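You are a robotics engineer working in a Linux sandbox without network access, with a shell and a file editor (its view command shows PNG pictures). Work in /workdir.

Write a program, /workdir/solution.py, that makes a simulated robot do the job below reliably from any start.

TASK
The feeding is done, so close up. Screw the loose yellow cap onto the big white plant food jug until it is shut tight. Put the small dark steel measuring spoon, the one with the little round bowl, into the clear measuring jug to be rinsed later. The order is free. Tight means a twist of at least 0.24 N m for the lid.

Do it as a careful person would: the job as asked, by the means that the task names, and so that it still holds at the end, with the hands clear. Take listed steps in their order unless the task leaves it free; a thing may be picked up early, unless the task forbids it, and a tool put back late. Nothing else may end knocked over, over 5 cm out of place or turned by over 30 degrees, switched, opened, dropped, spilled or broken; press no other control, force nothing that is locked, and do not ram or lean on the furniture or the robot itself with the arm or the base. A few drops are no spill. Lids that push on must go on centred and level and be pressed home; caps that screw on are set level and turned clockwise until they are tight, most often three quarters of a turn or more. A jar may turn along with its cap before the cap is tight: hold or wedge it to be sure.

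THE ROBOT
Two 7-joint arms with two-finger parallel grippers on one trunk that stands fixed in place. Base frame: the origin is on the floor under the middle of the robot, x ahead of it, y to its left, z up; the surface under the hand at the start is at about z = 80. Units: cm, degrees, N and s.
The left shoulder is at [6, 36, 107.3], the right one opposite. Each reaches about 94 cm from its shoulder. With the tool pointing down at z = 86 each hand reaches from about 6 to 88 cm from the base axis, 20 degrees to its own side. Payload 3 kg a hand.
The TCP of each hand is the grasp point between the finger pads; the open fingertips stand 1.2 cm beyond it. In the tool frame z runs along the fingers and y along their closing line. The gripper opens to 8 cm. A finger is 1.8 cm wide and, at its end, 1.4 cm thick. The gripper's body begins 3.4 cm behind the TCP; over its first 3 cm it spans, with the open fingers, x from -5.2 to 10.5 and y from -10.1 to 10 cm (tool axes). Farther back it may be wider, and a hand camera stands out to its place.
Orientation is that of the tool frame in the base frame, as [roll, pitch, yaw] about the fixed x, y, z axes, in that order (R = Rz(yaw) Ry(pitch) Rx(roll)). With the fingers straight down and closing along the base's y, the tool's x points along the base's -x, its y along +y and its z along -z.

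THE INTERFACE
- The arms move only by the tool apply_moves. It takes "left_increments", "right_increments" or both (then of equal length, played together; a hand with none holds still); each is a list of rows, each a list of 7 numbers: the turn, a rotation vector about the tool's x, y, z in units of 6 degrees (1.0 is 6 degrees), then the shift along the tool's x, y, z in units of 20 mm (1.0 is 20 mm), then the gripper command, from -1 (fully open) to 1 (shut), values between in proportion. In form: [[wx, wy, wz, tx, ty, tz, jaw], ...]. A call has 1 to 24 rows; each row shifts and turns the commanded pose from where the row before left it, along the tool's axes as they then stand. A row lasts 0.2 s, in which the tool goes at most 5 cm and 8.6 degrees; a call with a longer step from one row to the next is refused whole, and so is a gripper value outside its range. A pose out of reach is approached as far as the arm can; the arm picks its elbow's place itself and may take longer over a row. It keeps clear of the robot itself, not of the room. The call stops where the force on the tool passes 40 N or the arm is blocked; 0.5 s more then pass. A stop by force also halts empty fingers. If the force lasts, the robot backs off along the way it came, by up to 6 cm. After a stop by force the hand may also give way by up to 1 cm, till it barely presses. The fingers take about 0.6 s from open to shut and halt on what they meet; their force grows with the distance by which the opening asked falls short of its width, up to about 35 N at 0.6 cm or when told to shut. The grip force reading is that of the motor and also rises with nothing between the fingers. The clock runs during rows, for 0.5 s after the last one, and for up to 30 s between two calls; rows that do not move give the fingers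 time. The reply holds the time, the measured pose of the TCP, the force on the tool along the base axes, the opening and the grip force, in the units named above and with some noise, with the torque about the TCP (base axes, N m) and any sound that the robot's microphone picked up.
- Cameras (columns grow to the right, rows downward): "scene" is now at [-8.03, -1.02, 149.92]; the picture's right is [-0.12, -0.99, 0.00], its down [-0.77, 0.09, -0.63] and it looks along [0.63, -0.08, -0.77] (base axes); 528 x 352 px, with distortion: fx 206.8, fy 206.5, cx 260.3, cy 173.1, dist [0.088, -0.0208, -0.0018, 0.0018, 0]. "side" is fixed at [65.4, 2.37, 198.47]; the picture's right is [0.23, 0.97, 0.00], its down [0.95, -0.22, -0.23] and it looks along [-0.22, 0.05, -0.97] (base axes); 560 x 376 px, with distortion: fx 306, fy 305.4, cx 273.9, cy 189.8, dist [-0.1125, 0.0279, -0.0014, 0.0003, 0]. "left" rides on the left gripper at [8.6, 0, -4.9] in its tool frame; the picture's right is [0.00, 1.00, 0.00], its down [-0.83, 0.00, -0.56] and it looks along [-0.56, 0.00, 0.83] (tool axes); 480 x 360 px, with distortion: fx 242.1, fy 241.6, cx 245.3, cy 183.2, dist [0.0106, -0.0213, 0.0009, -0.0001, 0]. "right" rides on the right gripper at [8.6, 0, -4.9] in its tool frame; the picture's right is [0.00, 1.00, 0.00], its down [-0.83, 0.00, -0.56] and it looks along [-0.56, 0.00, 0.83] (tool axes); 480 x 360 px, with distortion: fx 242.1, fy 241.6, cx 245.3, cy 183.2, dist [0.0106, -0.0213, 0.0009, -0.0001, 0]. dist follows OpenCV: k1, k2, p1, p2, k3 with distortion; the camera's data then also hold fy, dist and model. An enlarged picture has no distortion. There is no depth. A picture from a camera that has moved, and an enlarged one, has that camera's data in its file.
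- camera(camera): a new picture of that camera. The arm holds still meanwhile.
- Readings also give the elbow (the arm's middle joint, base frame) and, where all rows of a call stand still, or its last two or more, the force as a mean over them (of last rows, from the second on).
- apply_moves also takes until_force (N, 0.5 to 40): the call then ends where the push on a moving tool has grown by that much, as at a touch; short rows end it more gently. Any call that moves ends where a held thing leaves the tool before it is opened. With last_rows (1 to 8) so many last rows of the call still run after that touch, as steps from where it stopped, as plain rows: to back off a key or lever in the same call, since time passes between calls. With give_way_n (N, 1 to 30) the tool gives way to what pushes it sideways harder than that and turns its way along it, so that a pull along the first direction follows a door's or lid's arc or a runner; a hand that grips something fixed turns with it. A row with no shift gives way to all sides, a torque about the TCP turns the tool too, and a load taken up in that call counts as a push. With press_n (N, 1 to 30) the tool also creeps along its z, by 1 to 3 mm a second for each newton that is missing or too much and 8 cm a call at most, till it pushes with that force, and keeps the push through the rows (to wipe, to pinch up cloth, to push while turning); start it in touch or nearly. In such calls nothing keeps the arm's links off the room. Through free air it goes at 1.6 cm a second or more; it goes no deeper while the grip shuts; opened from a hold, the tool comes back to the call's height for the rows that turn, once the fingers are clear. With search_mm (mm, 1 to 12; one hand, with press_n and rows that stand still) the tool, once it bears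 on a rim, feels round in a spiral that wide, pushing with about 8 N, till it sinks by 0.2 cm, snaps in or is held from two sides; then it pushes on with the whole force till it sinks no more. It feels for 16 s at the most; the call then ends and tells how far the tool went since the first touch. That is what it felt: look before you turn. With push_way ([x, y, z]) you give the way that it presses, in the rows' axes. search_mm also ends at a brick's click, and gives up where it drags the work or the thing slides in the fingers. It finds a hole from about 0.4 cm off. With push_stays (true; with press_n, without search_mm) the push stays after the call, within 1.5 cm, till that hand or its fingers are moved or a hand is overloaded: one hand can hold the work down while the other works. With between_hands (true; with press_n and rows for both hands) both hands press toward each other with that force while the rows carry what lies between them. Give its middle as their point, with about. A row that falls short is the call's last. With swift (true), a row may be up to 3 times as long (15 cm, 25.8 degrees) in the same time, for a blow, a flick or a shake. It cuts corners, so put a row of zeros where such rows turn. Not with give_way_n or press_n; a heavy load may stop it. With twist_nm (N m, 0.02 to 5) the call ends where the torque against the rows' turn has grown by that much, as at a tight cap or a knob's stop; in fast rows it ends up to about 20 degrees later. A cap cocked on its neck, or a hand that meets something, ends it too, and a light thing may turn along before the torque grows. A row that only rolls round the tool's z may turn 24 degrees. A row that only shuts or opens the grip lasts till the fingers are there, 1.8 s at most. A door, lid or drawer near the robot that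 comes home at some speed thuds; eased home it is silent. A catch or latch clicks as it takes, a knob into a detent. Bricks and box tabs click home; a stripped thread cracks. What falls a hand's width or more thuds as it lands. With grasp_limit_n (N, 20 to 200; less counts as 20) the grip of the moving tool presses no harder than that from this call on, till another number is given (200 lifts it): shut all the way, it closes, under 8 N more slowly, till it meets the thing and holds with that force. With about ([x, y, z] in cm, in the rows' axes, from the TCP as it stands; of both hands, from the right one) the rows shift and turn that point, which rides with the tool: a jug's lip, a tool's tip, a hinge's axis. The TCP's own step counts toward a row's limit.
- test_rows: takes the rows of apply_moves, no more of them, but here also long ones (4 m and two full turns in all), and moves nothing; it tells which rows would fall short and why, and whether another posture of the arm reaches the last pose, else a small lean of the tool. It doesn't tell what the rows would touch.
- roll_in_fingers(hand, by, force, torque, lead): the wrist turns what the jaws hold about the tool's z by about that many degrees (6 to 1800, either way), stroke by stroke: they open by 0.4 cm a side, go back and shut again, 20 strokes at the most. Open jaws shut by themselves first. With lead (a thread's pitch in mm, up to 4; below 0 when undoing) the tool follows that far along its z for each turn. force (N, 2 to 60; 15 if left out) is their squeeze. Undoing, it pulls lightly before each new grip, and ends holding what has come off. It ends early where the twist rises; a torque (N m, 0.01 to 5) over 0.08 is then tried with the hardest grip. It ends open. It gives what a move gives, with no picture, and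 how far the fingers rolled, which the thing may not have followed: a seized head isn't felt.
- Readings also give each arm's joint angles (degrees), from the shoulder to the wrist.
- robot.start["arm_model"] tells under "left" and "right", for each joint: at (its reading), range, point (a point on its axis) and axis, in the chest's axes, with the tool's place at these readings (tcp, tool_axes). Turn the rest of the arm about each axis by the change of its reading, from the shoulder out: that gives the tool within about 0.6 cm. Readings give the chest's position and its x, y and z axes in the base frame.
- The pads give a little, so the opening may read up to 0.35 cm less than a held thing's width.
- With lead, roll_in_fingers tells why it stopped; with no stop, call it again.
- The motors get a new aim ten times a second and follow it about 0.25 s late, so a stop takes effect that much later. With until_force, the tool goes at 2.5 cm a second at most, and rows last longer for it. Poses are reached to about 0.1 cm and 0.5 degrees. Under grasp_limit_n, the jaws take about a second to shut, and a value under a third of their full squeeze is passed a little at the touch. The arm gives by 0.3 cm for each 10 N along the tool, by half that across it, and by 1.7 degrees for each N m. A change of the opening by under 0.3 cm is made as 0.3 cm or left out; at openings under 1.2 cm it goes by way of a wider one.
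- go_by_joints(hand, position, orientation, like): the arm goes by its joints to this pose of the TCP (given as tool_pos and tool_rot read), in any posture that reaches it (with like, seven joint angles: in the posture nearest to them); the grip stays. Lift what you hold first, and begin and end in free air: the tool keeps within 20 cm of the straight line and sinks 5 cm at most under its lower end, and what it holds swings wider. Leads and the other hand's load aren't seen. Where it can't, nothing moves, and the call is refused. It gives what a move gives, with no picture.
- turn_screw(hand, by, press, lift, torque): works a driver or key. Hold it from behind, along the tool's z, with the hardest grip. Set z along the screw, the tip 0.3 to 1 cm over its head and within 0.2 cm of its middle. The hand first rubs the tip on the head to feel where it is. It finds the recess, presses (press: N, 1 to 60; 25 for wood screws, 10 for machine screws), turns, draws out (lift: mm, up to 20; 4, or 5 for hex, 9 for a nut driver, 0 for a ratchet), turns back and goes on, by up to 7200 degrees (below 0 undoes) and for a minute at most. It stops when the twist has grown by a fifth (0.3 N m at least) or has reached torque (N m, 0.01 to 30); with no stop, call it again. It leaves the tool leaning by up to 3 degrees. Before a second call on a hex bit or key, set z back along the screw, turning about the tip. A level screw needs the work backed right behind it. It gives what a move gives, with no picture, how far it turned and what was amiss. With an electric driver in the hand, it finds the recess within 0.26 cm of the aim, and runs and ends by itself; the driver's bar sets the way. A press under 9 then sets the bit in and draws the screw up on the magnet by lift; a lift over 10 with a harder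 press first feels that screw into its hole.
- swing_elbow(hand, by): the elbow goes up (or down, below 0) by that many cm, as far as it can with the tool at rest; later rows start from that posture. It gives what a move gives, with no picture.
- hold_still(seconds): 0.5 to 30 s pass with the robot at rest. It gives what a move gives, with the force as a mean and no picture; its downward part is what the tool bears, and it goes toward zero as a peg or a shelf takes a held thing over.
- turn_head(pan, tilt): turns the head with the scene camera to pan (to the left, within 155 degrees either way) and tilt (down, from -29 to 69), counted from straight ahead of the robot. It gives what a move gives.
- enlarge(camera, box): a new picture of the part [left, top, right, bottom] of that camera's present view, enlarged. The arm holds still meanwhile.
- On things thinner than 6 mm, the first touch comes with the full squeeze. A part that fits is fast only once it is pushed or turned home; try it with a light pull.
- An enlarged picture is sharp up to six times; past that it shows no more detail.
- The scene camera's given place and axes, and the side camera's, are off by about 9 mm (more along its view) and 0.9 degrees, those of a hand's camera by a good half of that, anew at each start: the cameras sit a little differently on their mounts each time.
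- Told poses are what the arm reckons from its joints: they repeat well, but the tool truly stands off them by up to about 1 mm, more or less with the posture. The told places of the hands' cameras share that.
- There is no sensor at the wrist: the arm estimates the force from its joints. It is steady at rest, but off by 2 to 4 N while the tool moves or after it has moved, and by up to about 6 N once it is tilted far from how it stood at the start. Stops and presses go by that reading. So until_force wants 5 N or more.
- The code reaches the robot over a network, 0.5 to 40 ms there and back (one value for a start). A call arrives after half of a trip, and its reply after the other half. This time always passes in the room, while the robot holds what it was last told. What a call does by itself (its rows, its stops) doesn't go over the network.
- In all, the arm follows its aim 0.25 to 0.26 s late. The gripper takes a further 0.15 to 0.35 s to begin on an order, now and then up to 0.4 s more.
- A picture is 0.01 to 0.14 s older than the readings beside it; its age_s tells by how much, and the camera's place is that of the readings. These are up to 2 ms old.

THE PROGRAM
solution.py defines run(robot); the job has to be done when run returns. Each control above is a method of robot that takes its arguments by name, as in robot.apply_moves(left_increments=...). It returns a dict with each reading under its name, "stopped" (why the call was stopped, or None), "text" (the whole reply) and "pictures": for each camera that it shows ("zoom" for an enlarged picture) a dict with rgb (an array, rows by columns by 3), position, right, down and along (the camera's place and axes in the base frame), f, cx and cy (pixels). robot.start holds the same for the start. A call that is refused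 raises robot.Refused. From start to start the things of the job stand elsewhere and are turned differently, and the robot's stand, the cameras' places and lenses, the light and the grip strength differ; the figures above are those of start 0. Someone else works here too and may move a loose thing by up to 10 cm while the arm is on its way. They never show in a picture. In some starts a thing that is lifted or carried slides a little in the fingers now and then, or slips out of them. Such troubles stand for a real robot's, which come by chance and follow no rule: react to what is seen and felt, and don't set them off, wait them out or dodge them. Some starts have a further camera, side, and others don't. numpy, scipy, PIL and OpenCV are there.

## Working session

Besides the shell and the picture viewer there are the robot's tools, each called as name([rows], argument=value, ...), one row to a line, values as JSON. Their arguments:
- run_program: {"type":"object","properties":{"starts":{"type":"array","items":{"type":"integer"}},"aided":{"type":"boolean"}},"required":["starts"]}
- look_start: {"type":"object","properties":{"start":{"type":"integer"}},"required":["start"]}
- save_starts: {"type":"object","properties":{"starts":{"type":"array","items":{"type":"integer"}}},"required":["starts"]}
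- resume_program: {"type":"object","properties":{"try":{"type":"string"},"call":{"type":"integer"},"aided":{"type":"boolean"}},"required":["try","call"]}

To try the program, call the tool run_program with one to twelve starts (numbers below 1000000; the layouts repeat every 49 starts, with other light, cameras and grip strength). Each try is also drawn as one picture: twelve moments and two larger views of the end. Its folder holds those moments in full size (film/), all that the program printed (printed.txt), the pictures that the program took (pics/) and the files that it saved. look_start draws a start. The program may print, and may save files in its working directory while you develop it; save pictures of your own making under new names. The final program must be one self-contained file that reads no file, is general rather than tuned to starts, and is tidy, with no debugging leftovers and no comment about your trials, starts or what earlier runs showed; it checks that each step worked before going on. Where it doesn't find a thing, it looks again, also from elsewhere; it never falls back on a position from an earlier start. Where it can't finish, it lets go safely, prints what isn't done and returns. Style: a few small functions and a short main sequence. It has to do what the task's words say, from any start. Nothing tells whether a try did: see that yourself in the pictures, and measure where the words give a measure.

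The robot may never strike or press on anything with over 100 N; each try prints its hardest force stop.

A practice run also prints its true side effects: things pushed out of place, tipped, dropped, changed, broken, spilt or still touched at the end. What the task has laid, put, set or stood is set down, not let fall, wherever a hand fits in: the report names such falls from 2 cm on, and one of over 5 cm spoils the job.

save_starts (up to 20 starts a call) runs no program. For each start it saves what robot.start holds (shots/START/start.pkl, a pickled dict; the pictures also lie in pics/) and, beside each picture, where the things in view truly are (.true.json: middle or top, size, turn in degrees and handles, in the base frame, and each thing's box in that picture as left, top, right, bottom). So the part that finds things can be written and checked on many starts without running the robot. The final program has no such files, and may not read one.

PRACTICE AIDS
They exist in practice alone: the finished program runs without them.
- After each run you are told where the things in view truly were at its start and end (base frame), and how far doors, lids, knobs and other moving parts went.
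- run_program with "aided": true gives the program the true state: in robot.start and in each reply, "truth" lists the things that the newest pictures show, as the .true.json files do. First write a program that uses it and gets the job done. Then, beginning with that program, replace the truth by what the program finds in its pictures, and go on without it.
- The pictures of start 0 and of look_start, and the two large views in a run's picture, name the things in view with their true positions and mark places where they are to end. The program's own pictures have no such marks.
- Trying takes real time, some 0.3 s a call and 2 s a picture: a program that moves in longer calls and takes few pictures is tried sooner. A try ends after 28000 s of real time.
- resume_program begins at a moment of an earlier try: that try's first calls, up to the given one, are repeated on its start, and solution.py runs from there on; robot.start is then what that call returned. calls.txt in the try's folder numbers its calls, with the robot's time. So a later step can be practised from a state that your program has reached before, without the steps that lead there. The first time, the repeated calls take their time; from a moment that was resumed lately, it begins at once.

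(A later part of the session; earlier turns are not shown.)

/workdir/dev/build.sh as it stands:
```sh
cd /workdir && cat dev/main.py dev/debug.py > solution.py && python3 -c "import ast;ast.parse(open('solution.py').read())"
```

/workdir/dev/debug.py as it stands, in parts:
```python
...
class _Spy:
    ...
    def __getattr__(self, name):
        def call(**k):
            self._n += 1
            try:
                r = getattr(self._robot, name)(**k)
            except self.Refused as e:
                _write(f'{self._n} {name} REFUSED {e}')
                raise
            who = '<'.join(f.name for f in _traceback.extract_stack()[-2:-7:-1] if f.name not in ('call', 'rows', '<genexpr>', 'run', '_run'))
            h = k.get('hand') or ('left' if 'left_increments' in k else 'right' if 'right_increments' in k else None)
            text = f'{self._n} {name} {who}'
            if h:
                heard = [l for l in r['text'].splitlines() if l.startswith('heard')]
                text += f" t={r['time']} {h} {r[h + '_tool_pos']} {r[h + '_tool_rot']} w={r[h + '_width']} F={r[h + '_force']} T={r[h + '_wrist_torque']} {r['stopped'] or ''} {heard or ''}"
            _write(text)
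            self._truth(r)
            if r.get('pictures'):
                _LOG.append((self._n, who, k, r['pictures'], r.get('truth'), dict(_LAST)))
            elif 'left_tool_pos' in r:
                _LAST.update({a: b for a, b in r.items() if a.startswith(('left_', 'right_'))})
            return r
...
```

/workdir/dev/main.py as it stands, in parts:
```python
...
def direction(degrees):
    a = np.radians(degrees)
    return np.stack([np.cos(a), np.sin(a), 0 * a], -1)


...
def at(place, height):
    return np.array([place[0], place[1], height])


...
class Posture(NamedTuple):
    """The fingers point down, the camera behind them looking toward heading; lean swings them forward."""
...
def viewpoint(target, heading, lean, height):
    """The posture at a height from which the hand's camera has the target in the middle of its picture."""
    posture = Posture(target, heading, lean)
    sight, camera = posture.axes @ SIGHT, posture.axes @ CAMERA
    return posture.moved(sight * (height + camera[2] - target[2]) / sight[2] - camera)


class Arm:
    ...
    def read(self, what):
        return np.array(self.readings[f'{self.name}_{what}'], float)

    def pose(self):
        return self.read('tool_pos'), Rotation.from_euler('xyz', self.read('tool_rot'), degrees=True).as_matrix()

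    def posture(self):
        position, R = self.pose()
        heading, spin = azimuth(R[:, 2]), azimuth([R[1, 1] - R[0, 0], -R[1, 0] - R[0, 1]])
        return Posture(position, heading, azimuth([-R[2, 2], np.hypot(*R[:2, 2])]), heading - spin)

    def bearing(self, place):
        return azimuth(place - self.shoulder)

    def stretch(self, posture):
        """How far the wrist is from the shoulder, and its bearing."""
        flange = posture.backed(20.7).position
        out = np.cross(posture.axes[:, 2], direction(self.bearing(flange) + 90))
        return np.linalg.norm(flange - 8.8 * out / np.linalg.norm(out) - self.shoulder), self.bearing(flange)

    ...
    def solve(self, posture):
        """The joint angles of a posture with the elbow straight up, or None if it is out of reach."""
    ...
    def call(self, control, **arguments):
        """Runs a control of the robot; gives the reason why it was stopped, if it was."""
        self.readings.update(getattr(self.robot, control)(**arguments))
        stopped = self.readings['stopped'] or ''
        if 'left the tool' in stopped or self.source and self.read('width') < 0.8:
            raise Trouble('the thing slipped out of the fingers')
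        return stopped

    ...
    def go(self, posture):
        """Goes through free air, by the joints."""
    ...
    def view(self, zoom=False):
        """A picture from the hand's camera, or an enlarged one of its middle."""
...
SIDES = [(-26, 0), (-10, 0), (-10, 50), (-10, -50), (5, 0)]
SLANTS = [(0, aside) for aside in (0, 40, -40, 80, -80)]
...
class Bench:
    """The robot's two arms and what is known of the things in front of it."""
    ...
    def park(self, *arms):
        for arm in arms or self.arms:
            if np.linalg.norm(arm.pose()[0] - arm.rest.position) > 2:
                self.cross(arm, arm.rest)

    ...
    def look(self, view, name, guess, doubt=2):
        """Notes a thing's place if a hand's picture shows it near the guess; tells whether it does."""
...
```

View /workdir/runs/036_start1000/film.png

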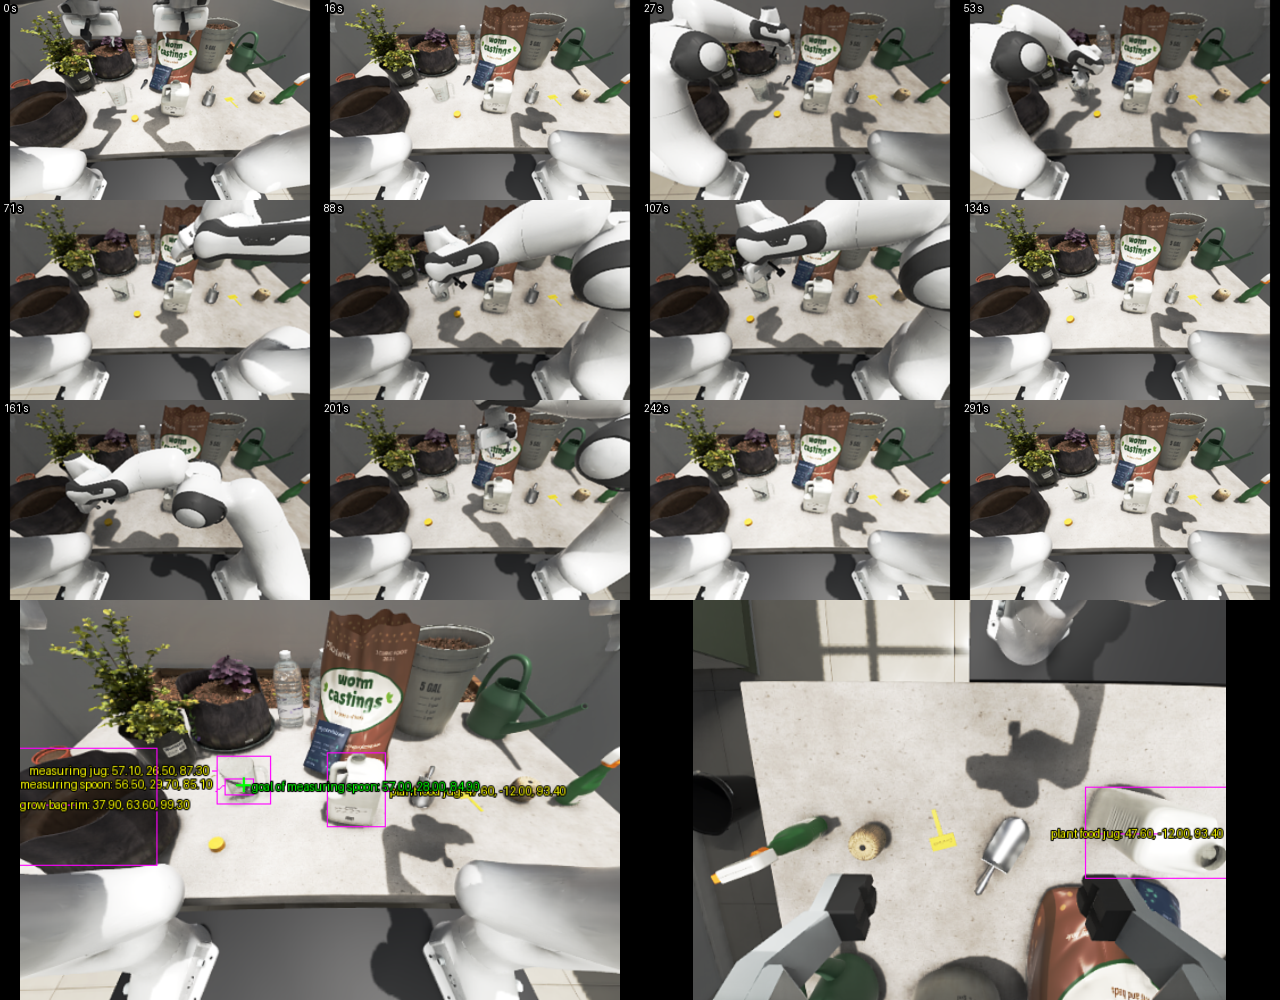

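```bash
cd /workdir; sed -n 45,125p runs/036_start1000/calls.txt | cut -c1-230; ls runs/036_start1000/pics | tr '\n' ' ' | sed 's/[0-9a-z_]*\.json //g'
```

```text
45 76.1 s camera
46 76.2 s enlarge
47 79.4 s go_by_joints
48 79.5 s camera
49 81.8 s go_by_joints
50 81.8 s camera
51 81.9 s enlarge
52 85.1 s go_by_joints
53 88.1 s go_by_joints
54 95.5 s apply_moves
55 95.5 s camera
56 100.9 s apply_moves
57 102.9 s apply_moves
58 106.1 s apply_moves
59 107.0 s apply_moves
60 108.4 s apply_moves
61 110.1 s apply_moves
62 111.6 s apply_moves
63 113.7 s go_by_joints
64 113.7 s camera
65 119.6 s go_by_joints
66 119.7 s camera
67 124.2 s go_by_joints
68 126.5 s go_by_joints
69 126.5 s camera
70 128.2 s go_by_joints
71 128.2 s camera
72 130.3 s go_by_joints
73 130.3 s camera
74 133.1 s go_by_joints
75 134.1 s turn_head
76 134.1 s camera
77 134.1 s enlarge
78 136.0 s go_by_joints
79 136.1 s camera
80 138.4 s go_by_joints
81 138.5 s camera
82 138.5 s enlarge
83 141.2 s go_by_joints
84 144.4 s go_by_joints
85 151.8 s apply_moves
86 151.8 s camera
87 157.2 s apply_moves
88 159.0 s apply_moves
89 160.7 s apply_moves
90 161.6 s apply_moves
91 162.9 s apply_moves
92 164.6 s apply_moves
93 166.3 s apply_moves
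94 167.5 s apply_moves
95 169.1 s go_by_joints
96 169.2 s camera
97 174.2 s go_by_joints
98 174.2 s camera
99 178.7 s go_by_joints
100 180.2 s go_by_joints
101 180.2 s camera
102 181.8 s go_by_joints
103 184.8 s go_by_joints
104 184.8 s camera
105 190.6 s go_by_joints
106 190.6 s camera
107 195.0 s go_by_joints
108 196.7 s go_by_joints
109 196.7 s camera
110 198.4 s go_by_joints
111 201.3 s go_by_joints
112 201.3 s camera
113 207.1 s go_by_joints
114 207.2 s camera
115 211.7 s go_by_joints
116 213.3 s go_by_joints
117 213.3 s camera
118 215.1 s go_by_joints
119 217.2 s go_by_joints
120 217.2 s camera
121 222.3 s go_by_joints
122 222.4 s camera
123 226.8 s go_by_joints
124 228.5 s go_by_joints
125 228.5 s camera
000_left.png 000_right.png 000_scene.png 000_side.png 005_scene.png 006_zoom.png 008_right.png 012_scene.png 013_zoom.png 015_left.png 019_scene.png 020_zoom.png 022_left.png 027_left.png 037_left.png 046_left.png 050_right.png 053_right.png 057_scene.png 058_zoom.png 060_left.png 063_left.png 064_zoom.png 070_right.png 082_right.png 084_right.png 088_left.png 090_left.png 092_left.png 096_scene.png 097_zoom.png 099_left.png 101_left.png 102_zoom.png 108_right.png 119_right.png 122_right.png 126_left.png 130_right.png 133_right.png 136_left.png 141_right.png 143_right.png 147_left.png 151_right.png 153_right.png 157_left.png 161_right.png 163_right.png 167_left.png 171_right.png 173_right.png 177_left.png 181_right.png 183_right.png 187_left.png 191_right.png 193_right.png 197_left.png 
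```

```bash
cd /workdir; sed -i "s/_write(f'{self._n} {name} REFUSED {e}')/_write(f'{self._n} {name} REFUSED {e} {k}' + '<'.join(f.name for f in _traceback.extract_stack()[-2:-9:-1]) + str({a: b for a, b in _LAST.items() if 'joint' in a}))/" dev/debug.py; sh dev/build.sh
```

```text
(no output)
```

run_program(starts=[1000], aided=true)

```text
start 1000: the program ran to its end; ended at 224 s after 105 calls; force stops 0; side effects: bark crumb tipped; bark crumb was pushed out of place; picture: runs/037_start1000/film.png
truly, at the start (base frame, cm): plant food jug middle [47.6, -12.0, 93.4], turned 78.0 degrees; measuring spoon middle [76.0, 10.6, 80.4], turned -25.0 degrees; measuring jug middle [57.1, 26.5, 87.3], turned -90.0 degrees
truly, at the end (base frame, cm): plant food jug middle [47.6, -12.0, 93.4], turned 75.0 degrees; measuring spoon middle [57.3, 28.9, 84.5], turned -69.0 degrees; measuring jug middle [57.1, 26.5, 87.3], turned -90.0 degrees; grow bag rim middle [37.9, 63.6, 99.3]
put_spoon_in_beaker: the thing slipped out of the fingers
```

```bash
cd /workdir; sed -n 25,85p runs/037_start1000/notes.txt | cut -c1-230; ls runs/037_start1000/pics | grep png | tr '\n' ' '; cat dev/show.py
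```

```text
17 enlarge head_view<lookouts<guesses<locate<pick_up_spoon
    find spoon [ 80.39   8.82 337.62] 0.46 ERR [ 0.68 -0.05] yaw -25.0
18 go_by_joints go<cross<travel<hand_views t=24.4 left [68.97, 12.99, 119.92] [-180.0, -10.2, 159.8] w=8.01 F=[-0.6, -1.6, 1.4] T=[0.22, 0.16, 0.07]  
19 camera view<hand_views<locate<pick_up_spoon<put_spoon_in_beaker
    find spoon [ 79.22   8.75 336.  ] 0.53 ERR [-0.5  -0.12] yaw -25.0
    choose left [71.82 12.04 81.45] 336.00 10.00 0.00 room 1.78
20 go_by_joints go<cross<travel<approach t=27.4 left [71.9, 12.1, 105.99] [179.9, 9.9, 155.8] w=8.01 F=[1.5, -0.3, 0.8] T=[0.12, 0.38, 0.04]  
21 apply_moves slide<move t=34.9 left [71.76, 11.98, 90.53] [-179.8, 10.0, 156.2] w=8.01 F=[0.5, -0.1, -0.4] T=[0.25, 0.11, -0.03]  
22 camera view<approach<pick_up_spoon<put_spoon_in_beaker<attempt
    find spoon [ 79.79   8.78 334.25] 0.43 ERR [ 0.07 -0.09] yaw -25.0
23 apply_moves grip<pick_up_spoon<put_spoon_in_beaker t=36.5 left [71.76, 11.98, 90.53] [-179.8, 10.0, 156.2] w=4.0 F=[0.4, -0.1, -0.3] T=[0.24, 0.11, -0.04]  
24 apply_moves slide<touch t=41.9 left [72.33, 12.21, 83.48] [179.5, 10.1, 154.5] w=4.0 F=[-0.1, 0.8, -0.1] T=[0.02, -0.03, -0.03]  
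25 apply_moves slide<touch t=44.2 left [72.44, 12.27, 81.36] [179.7, 10.1, 154.5] w=4.0 F=[-0.4, -0.4, -1.0] T=[0.12, 0.08, -0.06] stopped in row 9 (left hand): the force on the tool changed by as much as was asked; the commanded 
26 apply_moves slide<move t=44.9 left [72.54, 12.29, 81.42] [-179.7, 9.9, 154.1] w=4.0 F=[-0.6, -0.4, -1.6] T=[0.12, 0.2, -0.04]  
27 apply_moves grip<take<pick_up_spoon t=46.4 left [72.54, 12.33, 81.45] [-179.7, 9.8, 154.1] w=1.87 F=[-0.6, -1.0, -2.0] T=[0.23, 0.17, -0.02]  
    choose left [55.79 29.89 99.5 ] -61.99 -48.00 0.00 room 3.70
28 apply_moves slide<move t=48.1 left [72.47, 12.4, 96.67] [-179.7, 9.8, 154.1] w=0.0 F=[0.2, 0.4, 0.1] T=[0.05, 0.27, 0.14] stopped in row 6 (left hand): the held thing left the tool; the commanded pose is now the measured one 
    TRUTH measuring spoon [72.3, 12.7, 80.7] yaw -21.0 tilt 28
    TROUBLE put_spoon_in_beaker the thing slipped out of the fingers
29 apply_moves grip<let_go<attempt t=49.0 left [72.47, 12.39, 96.69] [-179.7, 9.9, 154.1] w=0.0 F=[0.4, 0.2, 0.4] T=[0.06, 0.25, 0.06]  
    TRUTH measuring spoon [72.4, 13.0, 80.4] yaw -16.0 tilt 10
30 apply_moves grip<release<let_go t=50.2 left [72.47, 12.39, 96.68] [-179.7, 9.9, 154.1] w=1.5 F=[0.3, 0.2, 0.3] T=[0.04, 0.25, 0.1]  
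31 apply_moves slide<move t=51.9 left [72.44, 12.4, 104.67] [-179.7, 9.9, 154.1] w=1.5 F=[-0.1, -1.8, -1.4] T=[0.26, 0.1, -0.07]  
32 apply_moves grip<release<let_go t=53.6 left [72.44, 12.41, 104.67] [-179.7, 9.8, 154.1] w=7.99 F=[-0.1, -1.8, -1.3] T=[0.26, 0.09, -0.08]  
33 apply_moves slide<move t=54.7 left [72.44, 12.39, 105.96] [-179.7, 9.9, 154.1] w=7.99 F=[0.3, -0.6, -1.2] T=[0.26, 0.22, -0.08]  
34 go_by_joints go<cross<travel<hand_views t=56.8 left [57.86, 27.56, 120.03] [-179.9, -25.7, 170.6] w=7.99 F=[0.5, -2.5, -0.4] T=[0.22, 0.35, -0.05]  
35 camera view<hand_views<locate<spoon_is_in_beaker<attempt
    find beaker [ 56.97  27.63 272.  ] 0.44 ERR [-0.13 -0.37] yaw -90.0
    dark 0.96
36 go_by_joints go<cross<park<travel t=58.5 left [35.92, 49.99, 134.99] [-179.8, -20.0, 179.7] w=7.99 F=[1.6, -1.4, 0.6] T=[0.24, 0.24, 0.03]  
37 go_by_joints go<cross<travel<hand_views t=61.5 right [49.88, -10.85, 119.96] [179.8, -25.9, -149.9] w=8.01 F=[1.8, 0.6, -1.6] T=[-0.15, 0.4, 0.19]  
38 camera view<hand_views<locate<put_spoon_in_beaker<attempt
    find neck [ 47.57 -12.03   0.  ] 0.60 ERR [-0.03 -0.03] yaw 78.0
39 go_by_joints go<cross<park<travel t=64.6 right [36.0, -50.01, 134.93] [179.8, -20.0, -179.7] w=8.01 F=[0.5, 0.8, -0.5] T=[-0.24, 0.17, 0.19]  
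40 go_by_joints go<cross<travel<hand_views t=67.0 left [57.74, 27.57, 120.03] [180.0, -26.1, 170.7] w=7.99 F=[0.2, -1.1, 1.0] T=[0.06, 0.1, 0.0]  
41 camera view<hand_views<locate<put_spoon_in_beaker<attempt
    find beaker [ 56.98  27.64 272.  ] 0.45 ERR [-0.12 -0.36] yaw -90.0
42 go_by_joints go<cross<travel<hand_views t=69.5 left [68.32, 12.97, 120.03] [-180.0, -10.2, 159.9] w=7.99 F=[1.5, -0.9, 1.8] T=[0.09, 0.32, 0.05]  
43 camera view<hand_views<locate<pick_up_spoon<put_spoon_in_beaker
    find spoon [ 75.88  11.68 342.62] 0.49 ERR [-0.47 -0.19] yaw -16.0
    choose left [68.15 14.1  81.45] 342.62 -15.00 0.00 room 1.60
44 go_by_joints go<cross<travel<approach t=71.7 left [68.14, 14.15, 106.03] [179.8, -15.1, 162.7] w=7.99 F=[2.7, -1.8, 0.6] T=[0.11, 0.38, 0.01]  
45 apply_moves slide<move t=78.5 left [68.15, 14.04, 90.44] [-179.7, -15.0, 162.5] w=7.99 F=[1.7, -1.6, 0.2] T=[0.12, 0.43, 0.01]  
46 camera view<approach<pick_up_spoon<put_spoon_in_beaker<attempt
    find spoon [ 76.31  11.78 342.88] 0.45 ERR [-0.03 -0.09] yaw -16.0
47 apply_moves grip<pick_up_spoon<put_spoon_in_beaker t=80.1 left [68.15, 14.04, 90.44] [-179.7, -15.0, 162.5] w=3.98 F=[1.6, -1.7, 0.3] T=[0.11, 0.41, -0.01]  
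48 apply_moves slide<touch t=85.5 left [68.57, 14.12, 83.4] [179.9, -15.2, 162.6] w=3.98 F=[0.5, -1.8, -0.1] T=[0.19, 0.16, 0.06]  
49 apply_moves slide<touch t=87.7 left [68.69, 14.1, 81.39] [179.9, -15.2, 162.6] w=3.98 F=[0.7, -2.1, 1.9] T=[0.38, 0.13, -0.01] stopped in row 9 (left hand): the force on the tool changed by as much as was asked; the commanded p
50 apply_moves slide<move t=88.5 left [68.57, 14.24, 81.49] [179.7, -14.7, 163.2] w=3.98 F=[0.2, -1.5, 1.4] T=[0.19, 0.11, -0.1]  
51 apply_moves grip<take<pick_up_spoon t=89.8 left [68.57, 14.24, 81.49] [179.7, -14.7, 163.2] w=1.8 F=[0.0, -1.3, 1.5] T=[0.16, 0.11, -0.1]  
    choose left [ 55.81  29.85 100.7 ] -62.04 -63.00 0.00 room 4.25
52 apply_moves slide<move t=92.1 left [68.54, 14.22, 106.02] [179.7, -14.7, 163.2] w=1.8 F=[-0.3, -1.4, 0.6] T=[0.29, 0.28, -0.09]  
    TRUTH measuring spoon [72.4, 13.0, 105.0] yaw -16.0 tilt 10
53 go_by_joints go<cross<travel<approach t=93.9 left [58.5, 24.81, 109.57] [-180.0, -24.0, 118.1] w=1.76 F=[0.6, -1.6, -1.5] T=[0.24, 0.27, 0.08]  
    TRUTH measuring spoon [60.4, 21.2, 107.7] yaw -62.0 tilt 1
54 camera view<approach<put_spoon_in_beaker<attempt<achieve
    find beaker [ 57.16  28.08 270.  ] 0.29 ERR [0.06 0.08] yaw -90.0
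55 apply_moves slide<move t=97.0 left [56.07, 30.17, 96.76] [-179.4, -62.9, 117.3] w=1.76 F=[0.3, -1.6, -0.3] T=[0.26, 0.41, 0.13]  
    TRUTH measuring spoon [56.9, 28.4, 92.9] yaw -62.0 tilt 40
56 apply_moves grip<release<put_spoon_in_beaker t=98.2 left [56.08, 30.16, 96.75] [-179.9, -63.3, 117.7] w=3.28 F=[0.8, -1.0, 0.0] T=[0.1, 0.39, 0.21]  
    TRUTH measuring spoon [57.3, 28.9, 84.5] yaw -69.0 tilt 37
000_left.png 000_right.png 000_scene.png 000_side.png 005_scene.png 006_zoom.png 008_right.png 012_scene.png 013_zoom.png 015_left.png 019_scene.png 020_zoom.png 022_left.png 027_left.png 043_left.png 047_right.png 051_left.png 053_left.png 057_left.png 067_left.png 076_left.png 079_right.png 082_right.png 085_scene.png 086_zoom.png 088_left.png 090_left.png 091_zoom.png 097_right.png 112_right.png 114_right.png 126_right.png 128_right.png import sys,pickle,cv2,numpy as np
# show.py cols width run:n,n,n run:n ...
cols,W=int(sys.argv[1]),int(sys.argv[2]); ims=[]
for a in sys.argv[3:]:
    r,ns=a.split(':'); st,L=pickle.load(open(f'/workdir/runs/{r.replace("/","_start")}/log.pkl','rb'))
    for n,who,k,P,tr,last in L:
        if (ns[0].isdigit() and str(n) in ns.split(',')) or (not ns[0].isdigit() and any(x in who for x in ns.split(','))):
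            im=list(P.values())[0]['rgb'][...,::-1]; H=W*3//4; s=min(W/im.shape[1],H/im.shape[0]); im=cv2.resize(im,None,fx=s,fy=s,interpolation=cv2.INTER_CUBIC if s>1 else cv2.INTER_AREA)
            c=np.zeros((H,W,3),np.uint8); c[:im.shape[0],:im.shape[1]]=im[:H,:W]; cv2.putText(c,f'{r}:{n}',(4,14),0,.5,(0,0,255),1); ims.append(c)
while len(ims)%cols: ims.append(ims[0]*0)
cv2.imwrite('/workdir/dev/a.png',np.vstack([np.hstack(ims[i:i+cols]) for i in range(0,len(ims),cols)]))
```

View /workdir/runs/037_start1000/film.png

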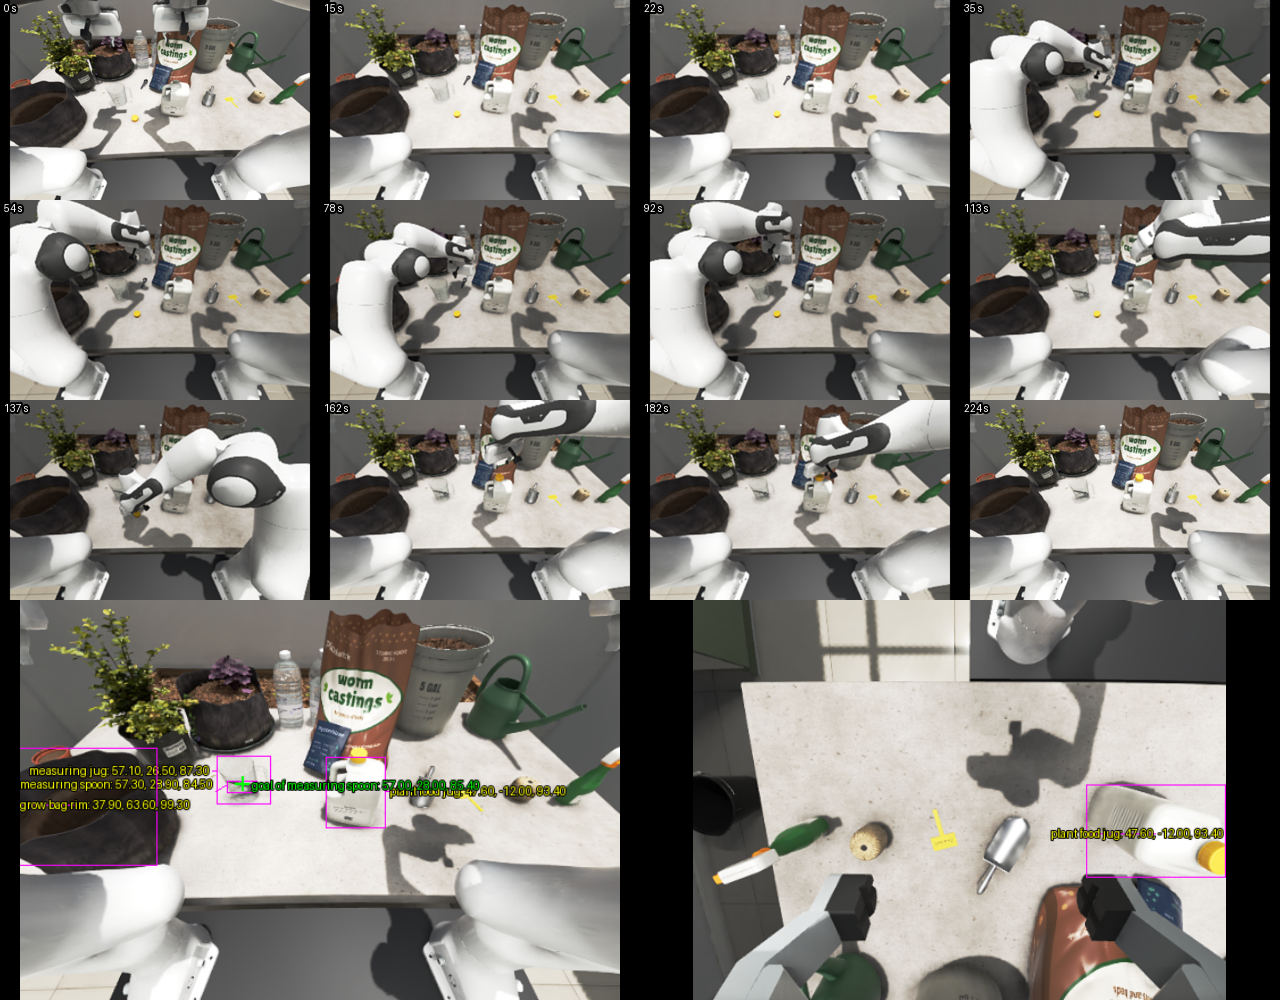

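```bash
cd /workdir; python3 dev/show.py 3 520 037/1000:19,22,35,43,46,54; python3 - <<'E'
import pickle
st,L=pickle.load(open('/workdir/runs/037_start1000/log.pkl','rb'))
seen={}
for n,who,k,P,tr,last in L:
    for t in tr or []:
        if t['name'] not in seen or seen[t['name']]!=t.get('centre'):
            if 'crumb' in t['name'] or t['name'] not in seen: print(n,t['name'],t.get('centre'),t.get('size'),t.get('yaw'),t.get('tilt'))
            seen[t['name']]=t.get('centre')
E
grep -il crumb runs/*/* 2>/dev/null | head; grep -rl crumb shots 2>/dev/null | head -3
```

```text
4 plant food jug [47.6, -12.0, 93.4] [17.0, 11.8, 26.8] 78.0 0
4 measuring spoon [76.0, 10.6, 80.4] [12.2, 3.9, 1.9] -25.0 10
4 measuring jug [57.1, 26.5, 87.3] [17.3, 12.0, 14.5] -90.0 1
4 grow bag rim [37.9, 63.6, 99.3] None None None
7 pouch top [76.9, -5.8, 92.7] None None None
7 mycorrhizae pouch [70.9, -2.2, 85.4] [15.2, 5.2, 10.0] -121.0 43
13 dry leaf [67.6, 43.9, 80.2] [2.6, 1.1, 0.5] -48.0 0
13 lid [40.0, 15.0, 81.1] [4.8, 4.8, 2.2] -90.0 0
19 bottle cap [108.3, 13.0, 112.1] [4.6, 4.6, 1.6] -87.0 0
19 sack top [95.4, -19.5, 113.2] None None None
22 bark crumb [68.6, 14.4, 80.1] [0.4, 0.2, 0.1] -55.0 0
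22 worm castings sack [89.3, -17.1, 90.5] [43.1, 41.3, 21.1] -125.0 0
22 full water bottle [108.3, 13.0, 96.3] [12.7, 12.7, 32.6] -87.0 0
22 part-used water bottle [110.2, -4.0, 96.3] [12.7, 12.7, 32.6] -122.0 0
22 planted grow bag [102.3, 42.2, 96.4] [37.9, 39.3, 32.1] -90.0 0
22 large plant saucer [102.5, 42.1, 81.2] [41.3, 41.3, 2.4] -90.0 0
runs/005_start0/log.pkl
runs/012_start11/log.pkl
runs/015_start1/log.pkl
runs/015_start11/log.pkl
runs/015_start5/log.pkl
runs/016_start1/log.pkl
runs/016_start2/log.pkl
runs/016_start3/log.pkl
runs/016_start4/log.pkl
runs/016_start5/log.pkl
```

View /workdir/dev/a.png

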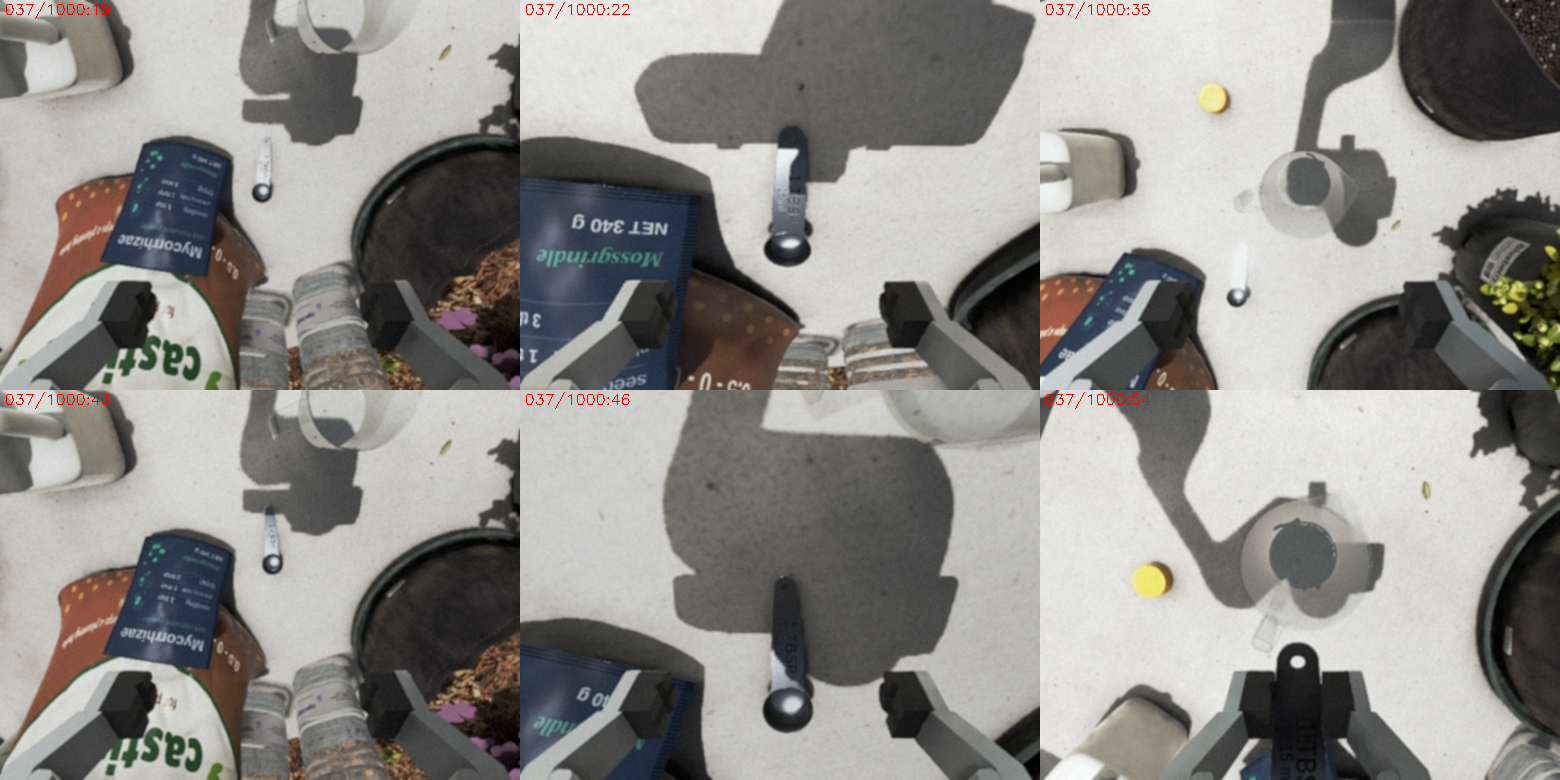

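```bash
cd /workdir; cat dev/t40.py | head -50; cat runs/036_start1000/pics/126_left.json | head -c 600; echo; cat dev/buildq.sh; cat dev/probe4.py | head -40
```

```text
import sys,time,pickle,types,glob,os; sys.path.insert(0,'dev')
import main; from main import *; import world
np.set_printoptions(precision=1,suppress=True,linewidth=200)
last=[None]
def note(*a): last[0]=a
main.note=note
d=pickle.load(open('shots/0/start.pkl','rb')); b=Bench(types.SimpleNamespace(start=d)); n=0; t0=time.time()
for s in range(49):
    try: t=world.truth(s)
    except KeyError: continue
    n+=1
    b.places={'jug':np.r_[t['jug'],t['jyaw']],'beaker':np.r_[t['meas'],270],'cap':np.r_[t['cap'],0],'spoon':np.r_[t['spoon']+4.1*direction(-25)[:2],-25]}
    a,p,l=choose(spoon_grasps(b),b.room,1.5); r1=last[0][-1]
    a2,q,l=choose(cap_grasps(b,False),b.room,2); r2=last[0][-1]
    _,k,l=choose(neck_postures(b,[a2],q.lean),b.room,2); r3=last[0][-1]
    if p.lean!=10 or p.heading!=-25 or q.lean or r1<1.5 or r2<2 or r3<2: print(s,a.name,p.heading,p.lean,round(r1,1),'|',a2.name,q.lean,round(r2,1),round(r3,1))
print(n,time.time()-t0)
{"position": [29.88, 32.88, 128.14], "right": [0.1254, 0.9922, -0.0002], "down": [0.9822, -0.1241, 0.1414], "along": [0.1403, -0.0179, -0.9899], "f": 242.1, "cx": 245.3, "cy": 183.2, "fy": 241.6, "dist": [0.0106, -0.0213, 0.0009, -0.0001, 0], "model": "radial", "age_s": 0.049}
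# main.py with a probe's run, and logging
cd /workdir; python3 -c "
s=open('dev/main.py').read(); open('solution.py','w').write(s[:s.index('def run(robot):')]+open('$1').read()+open('dev/debug.py').read())"
TRIES = 4
def run(robot):
    """upright and upturned cap, enlarged from several sides; then the spoon turned round and taken by the bowl"""
    bench = Bench(robot)
    bench.locate('jug'); bench.locate('beaker')
    def survey():
        bench.locate('cap'); place = bench.places['cap']
        for view in bench.hand_views(at(place, TABLE + 1), SLANTS, zoom=True):
            seen = find(view, 'cap', place, 2)
            if seen is not None: shows_inside(view, seen)
    def flip(bench):
        bench.locate('cap')
        arm, grasp = bench.approach('cap', cap_grasps(bench, True), 2)
        arm.touch(grasp); bench.take(arm, 'cap', grasp, 4.8); hand_over(bench, arm); bench.let_go(); return True
    def spin(bench):
        arm = pick_up_spoon(bench)
        s = arm.source
        arm.source = s._replace(heading=s.heading + 180, position=s.position + 4 * direction(s.heading) + [0, 3, 0]); bench.let_go(); return True
    survey()
    any(attempt(bench, flip) for _ in range(3))
    survey()
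    any(attempt(bench, spin) for _ in range(3))
    if not achieve(bench, put_spoon_in_beaker, spoon_is_in_beaker):
        print('Not done: the spoon is not in the measuring jug.')
    if not achieve(bench, close_jug, jug_is_shut):
        print('Not done: the cap is not screwed tight on the plant food jug.')
    attempt(bench, Bench.park)
```

```bash
cd /workdir; cat > dev/t50.py <<'E'
import sys,pickle,types; sys.path.insert(0,'dev')
import main; from main import *
np.set_printoptions(precision=1,suppress=True,linewidth=200)
main.note=lambda *a:None
d=pickle.load(open('shots/0/start.pkl','rb')); b=Bench(types.SimpleNamespace(start=d)); a=b.arms[0]
print(a.limits.T)
for t in [(40,15),(37,22),(34.5,32),(30,30)]:
    t=at(t,81)
    for lean,aside in SIDES[:2]+SLANTS:
        p=viewpoint(t,a.bearing(t)+aside,lean,120)
        print(t,lean,aside,p.position,np.round(a.stretch(p),1),a.solve(p))
E
python3 dev/t50.py
```

```text
[[-158.  -93. -158.   12. -158.  -27. -203.]
 [ 158.   93.  158.  168.  158.  173.  113.]]
[40 15 81] -26 0 [ 39.1  15.6 120. ] [ 53.3 -31.7] [ 31.7 -13.1   0.  111.5   0.  107.6  -0. ]
[40 15 81] -10 0 [ 29.3  21.6 120. ] [ 41.2 -31.7] [ 31.7 -44.8   0.  137.6  -0.   97.2  -0. ]
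[40 15 81] 0 0 [ 22.1  26.  120. ] [ 34.9 -31.7] [ 31.7 -68.7  -0.  149.6  -0.   99.1  -0. ]
[40 15 81] 0 40 [ 19.2  12.  120. ] [ 38.3 -61.2] [ 61.2 -52.2  -0.  143.3  -0.   88.9  69.5]
[40 15 81] 0 -40 [ 33.4  35.  120. ] [38.3 -2.2] [  2.2 -52.2   0.  143.3   0.   88.9 -69.5]
[40 15 81] 0 80 [ 26.   -0.7 120. ] [ 47.  -61.4] [ 61.4 -25.7   0.  125.8   0.   79.8 109.7]
[40 15 81] 0 -80 [ 47.8  34.5 120. ] [47. -2.] [   2.   -25.7    0.   125.8    0.    79.8 -109.7]
[37 22 81] -26 0 [ 36.   22.4 120. ] [ 49.  -24.3] [ 24.3 -23.5   0.  121.4   0.  108.1  -0. ]
[37 22 81] -10 0 [ 25.5  27.2 120. ] [ 38.3 -24.3] [ 24.3 -56.    0.  143.3  -0.  102.8  -0. ]
[37 22 81] 0 0 [ 17.8  30.7 120. ] [ 33.7 -24.3] [ 24.3 -80.1  -0.  151.9  -0.  108.2  -0. ]
[37 22 81] 0 40 [ 16.8  16.3 120. ] [ 36.1 -61.3] [ 61.3 -61.9  -0.  147.4  -0.   94.5  77. ]
[37 22 81] 0 -40 [ 27.9  40.9 120. ] [36.1 12.7] [-12.7 -61.9   0.  147.4   0.   94.5 -77. ]
[37 22 81] 0 80 [ 25.1   4.6 120. ] [ 43.6 -58.6] None
[37 22 81] 0 -80 [ 42.2  42.4 120. ] [43.6 10. ] [  -9.9  -34.8    0.   132.9    0.    81.9 -114.3]
[34.5 32.  81. ] -26 0 [ 33.5  32.1 120. ] [45.5 -8. ] [  8.  -32.8   0.  128.9  -0.  109.9  -0. ]
[34.5 32.  81. ] -10 0 [ 22.1  33.8 120. ] [36.4 -8. ] [  8.  -65.9  -0.  146.9  -0.  109.   -0. ]
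[34.5 32.  81. ] 0 0 [ 13.7  34.9 120. ] [33.4 -8. ] [  8.  -89.3  -0.  152.3  -0.  117.   -0. ]
[34.5 32.  81. ] 0 40 [ 16.7  20.9 120. ] [ 34.8 -54.8] [ 54.8 -69.6  -0.  149.8  -0.   99.8  86.8]
[34.5 32.  81. ] 0 -40 [ 20.4  47.6 120. ] [34.8 38.8] [-38.8 -69.5   0.  149.8   0.   99.7 -86.8]
[34.5 32.  81. ] 0 80 [ 28.  12. 120.] [ 41.  -47.5] None
[34.5 32.  81. ] 0 -80 [ 33.8  53.  120. ] [41.  31.5] [ -31.5  -42.5    0.   138.     0.    84.5 -119.5]
[30 30 81] -26 0 [ 29.   30.3 120. ] [ 43.1 -14.1] [ 14.1 -40.    0.  133.9  -0.  112.2  -0. ]
[30 30 81] -10 0 [ 17.8  33.1 120. ] [ 35.3 -14.1] [ 14.1 -73.5  -0.  148.8  -0.  114.7  -0. ]
[30 30 81] 0 0 [  9.6  35.1 120. ] [ 33.8 -14.1] None
[30 30 81] 0 40 [ 11.1  20.8 120. ] [ 34.2 -71.5] [ 71.5 -74.4   0.  151.   -0.  103.4  97.4]
[30 30 81] 0 -40 [ 17.7  47.  120. ] [34.2 43.3] [-43.3 -74.4   0.  151.    0.  103.4 -97.4]
[30 30 81] 0 80 [ 21.4  10.8 120. ] [ 39.3 -58.5] None
[30 30 81] 0 -80 [ 31.5  51.  120. ] [39.3 30.4] [ -30.4  -48.2    0.   141.2    0.    86.9 -124.4]
```

```bash
cd /workdir; grep -h REFUSED runs/0[2-3]*/notes.txt | cut -c1-120 | sort | uniq -c | head; cat > dev/probe5.py <<'E'
def run(robot):
    bench = Bench(robot); bench.park(); arm = bench.arms[0]
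    for z in (120, 112):
      for bearing, aside, lean in ((-8,0,0),(-35,0,0),(-60,0,0),(-8,50,-10),(-8,-50,-10),(-8,0,-26),(-40,180,0)):
        out=[]
        for r in (27, 24, 21, 18, 15, 12, 9):
            p = Posture(at(arm.shoulder + r * direction(bearing), z), bearing + aside, lean)
            j = arm.solve(p)
            if j is None: out.append(f'{r}:none'); continue
            try: arm.go(p); out.append(f'{r}:ok({j[3]:.0f},{j[1]:.0f})')
            except robot.Refused: out.append(f'{r}:REF({j[3]:.0f},{j[1]:.0f})')
            except Trouble: out.append(f'{r}:STOP')
        print(z, bearing, aside, lean, *out)
        try: arm.go(arm.rest)
        except robot.Refused: print('rest refused')
E
sh dev/buildq.sh dev/probe5.py
```

```text
(no output)
```

run_program(starts=[1000], aided=true)

```text
start 1000: the program ran to its end; ended at 151 s after 110 calls; force stops 0; side effects: none; picture: runs/038_start1000/film.png
truly, at the start (base frame, cm): plant food jug middle [47.6, -12.0, 93.4], turned 78.0 degrees; measuring spoon middle [76.0, 10.6, 80.4], turned -25.0 degrees; measuring jug middle [57.1, 26.5, 87.3], turned -90.0 degrees
truly, at the end (base frame, cm): plant food jug middle [47.6, -12.0, 93.4], turned 78.0 degrees; measuring spoon middle [76.0, 10.6, 80.4], turned -25.0 degrees; measuring jug middle [57.1, 26.5, 87.3], turned -90.0 degrees; grow bag rim middle [37.9, 63.6, 99.3]
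120 -8 0 0 27:ok(144,-53) 24:ok(146,-59) 21:ok(148,-65) 18:ok(150,-71) 15:ok(151,-76) 12:ok(152,-82) 9:ok(152,-87)
120 -35 0 0 27:ok(144,-53) 24:ok(146,-59) 21:ok(148,-65) 18:ok(150,-71) 15:ok(151,-76) 12:ok(152,-82) 9:ok(152,-87)
120 -60 0 0 27:ok(144,-53) 24:ok(146,-59) 21:ok(148,-65) 18:ok(150,-71) 15:ok(151,-76) 12:ok(152,-82) 9:ok(152,-87)
120 -8 50 -10 27:ok(140,-48) 24:ok(143,-54) 21:ok(145,-59) 18:ok(147,-65) 15:ok(149,-71) 12:ok(150,-76) 9:ok(151,-81)
120 -8 -50 -10 27:ok(140,-48) 24:ok(143,-54) 21:ok(145,-59) 18:ok(147,-65) 15:ok(149,-71) 12:ok(150,-76) 9:ok(151,-81)
120 -8 0 -26 27:ok(130,-34) 24:ok(134,-39) 21:ok(137,-45) 18:ok(140,-50) 15:ok(142,-56) 12:ok(145,-62) 9:ok(146,-67)
120 -40 180 0 27:ok(144,-53) 24:ok(146,-59) 21:ok(148,-65) 18:ok(150,-71) 15:ok(151,-76) 12:ok(152,-82) 9:ok(152,-87)
112 -8 0 0 27:ok(156,-55) 24:ok(159,-62) 21:ok(162,-69) 18:ok(164,-76) 15:ok(165,-84) 12:ok(166,-91) 9:none
112 -35 0 0 27:ok(156,-55) 24:ok(159,-62) 21:ok(162,-69) 18:ok(164,-76) 15:ok(165,-84) 12:ok(166,-91) 9:none
112 -60 0 0 27:ok(156,-55) 24:ok(159,-62) 21:ok(162,-69) 18:ok(164,-76) 15:ok(165,-84) 12:ok(166,-91) 9:none
112 -8 50 -10 27:ok(152,-49) 24:ok(156,-56) 21:ok(158,-63) 18:ok(161,-70) 15:ok(163,-77) 12:ok(164,-84) 9:REF(165,-91)
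112 -8 -50 -10 27:ok(152,-49) 24:ok(156,-56) 21:ok(158,-63) 18:ok(161,-70) 15:ok(163,-77) 12:ok(164,-84) 9:REF(165,-91)
112 -8 0 -26 27:ok(142,-34) 24:ok(146,-40) 21:ok(149,-46) 18:ok(153,-53) 15:ok(156,-59) 12:ok(158,-66) 9:ok(160,-73)
112 -40 180 0 27:ok(156,-55) 24:ok(159,-62) 21:ok(162,-69) 18:ok(164,-76) 15:ok(165,-84) 12:ok(166,-91) 9:none
```

```bash
cd /workdir; cat > dev/probe6.py <<'E'
def run(robot):
    import pickle
    now = robot.start
    st = pickle.load(open('/workdir/runs/037_start1000/log.pkl', 'rb'))[0]
    robot.start = st
    bench = Bench(robot)
    bench.arms[0].call('hold_still', seconds=0.5)
    arm = bench.arms[0]
    print(arm.read('joint angles'), arm.pose()[0], bench.arms[1].pose()[0])
    here = arm.posture()
    print(bench.look(arm.view(), 'cap', np.array([36.4, 32, 0]), 7), bench.places)
    t = at(bench.places['cap'], 81)
    for lean, aside in SLANTS + [(-3,0),(-5,0),(-10,0)]:
        p = viewpoint(t, arm.bearing(t) + aside, lean, 120); j = arm.solve(p)
        if j is None: print(lean, aside, 'none'); continue
        try: arm.go(p); print(lean, aside, 'ok', p.position, j, arm.read('joint angles')); arm.go(here)
        except robot.Refused as e: print(lean, aside, 'REF', p.position, j, e)
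E
sh dev/buildq.sh dev/probe6.py
```

```text
(no output)
```

resume_program(try="036_start1000", call=101)

```text
start 1000: the program ran to its end; ended at 214 s after 15 calls; force stops 0; side effects: none; picture: runs/039_start1000/film.png
truly, at the start (base frame, cm): plant food jug middle [47.6, -12.0, 93.4], turned 78.0 degrees; measuring spoon middle [76.0, 10.6, 80.4], turned -25.0 degrees; measuring jug middle [57.1, 26.5, 87.3], turned -90.0 degrees
truly, at the end (base frame, cm): plant food jug middle [47.6, -12.0, 93.4], turned 78.0 degrees; measuring spoon middle [56.5, 29.7, 85.1], turned -66.0 degrees; measuring jug middle [57.1, 26.5, 87.3], turned -90.0 degrees; grow bag rim middle [37.9, 63.6, 99.3]; lid middle [34.2, 33.0, 81.1], turned -119.0 degrees
[  7.1 -29.2   0.1 126.2   0.1 109.    0. ] [ 35.46  32.25 119.96] [ 36.02 -50.01 134.96]
True {'cap': array([33.83, 32.64,  0.  ])}
0 0 REF [ 12.96  35.16 120.  ] [  6.88 -90.61   0.   152.3    0.   118.32  -0.01] it found no way there; nothing moved
0 40 ok [ 16.22  21.16 120.  ] [ 55.47 -70.54   0.   150.09   0.   100.46  88.58] [ 51.9 -70.7   1.5 150.2   1.5 100.3  86. ]
0 -40 ok [ 19.46  47.98 120.  ] [-41.7  -70.54   0.01 150.09   0.01 100.46 -88.59] [-41.1 -70.5  -0.3 150.1  -0.2 100.4 -88.1]
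0 80 none
0 -80 ok [ 32.69  53.63 120.  ] [ -33.46  -43.58    0.01  138.68    0.01   84.9  -120.35] [ -31.   -43.6   -1.7  138.7   -1.2   84.7 -119.2]
-3 0 ok [ 15.64  34.84 120.  ] [  6.88 -83.57   0.   151.48   0.   115.1   -0.01] [  6.4 -83.6   0.2 151.5   0.2 115.1  -0.3]
-5 0 ok [ 17.34  34.63 120.  ] [  6.88 -78.88   0.   150.59   0.   113.29  -0.01] [  6.1 -78.7   0.1 150.5   0.2 113.3  -0.7]
-10 0 ok [ 21.35  34.15 120.  ] [  6.88 -67.35   0.01 147.31   0.   110.05  -0.  ] [  6.7 -67.5   0.1 147.4   0.  110.   -0.1]
```

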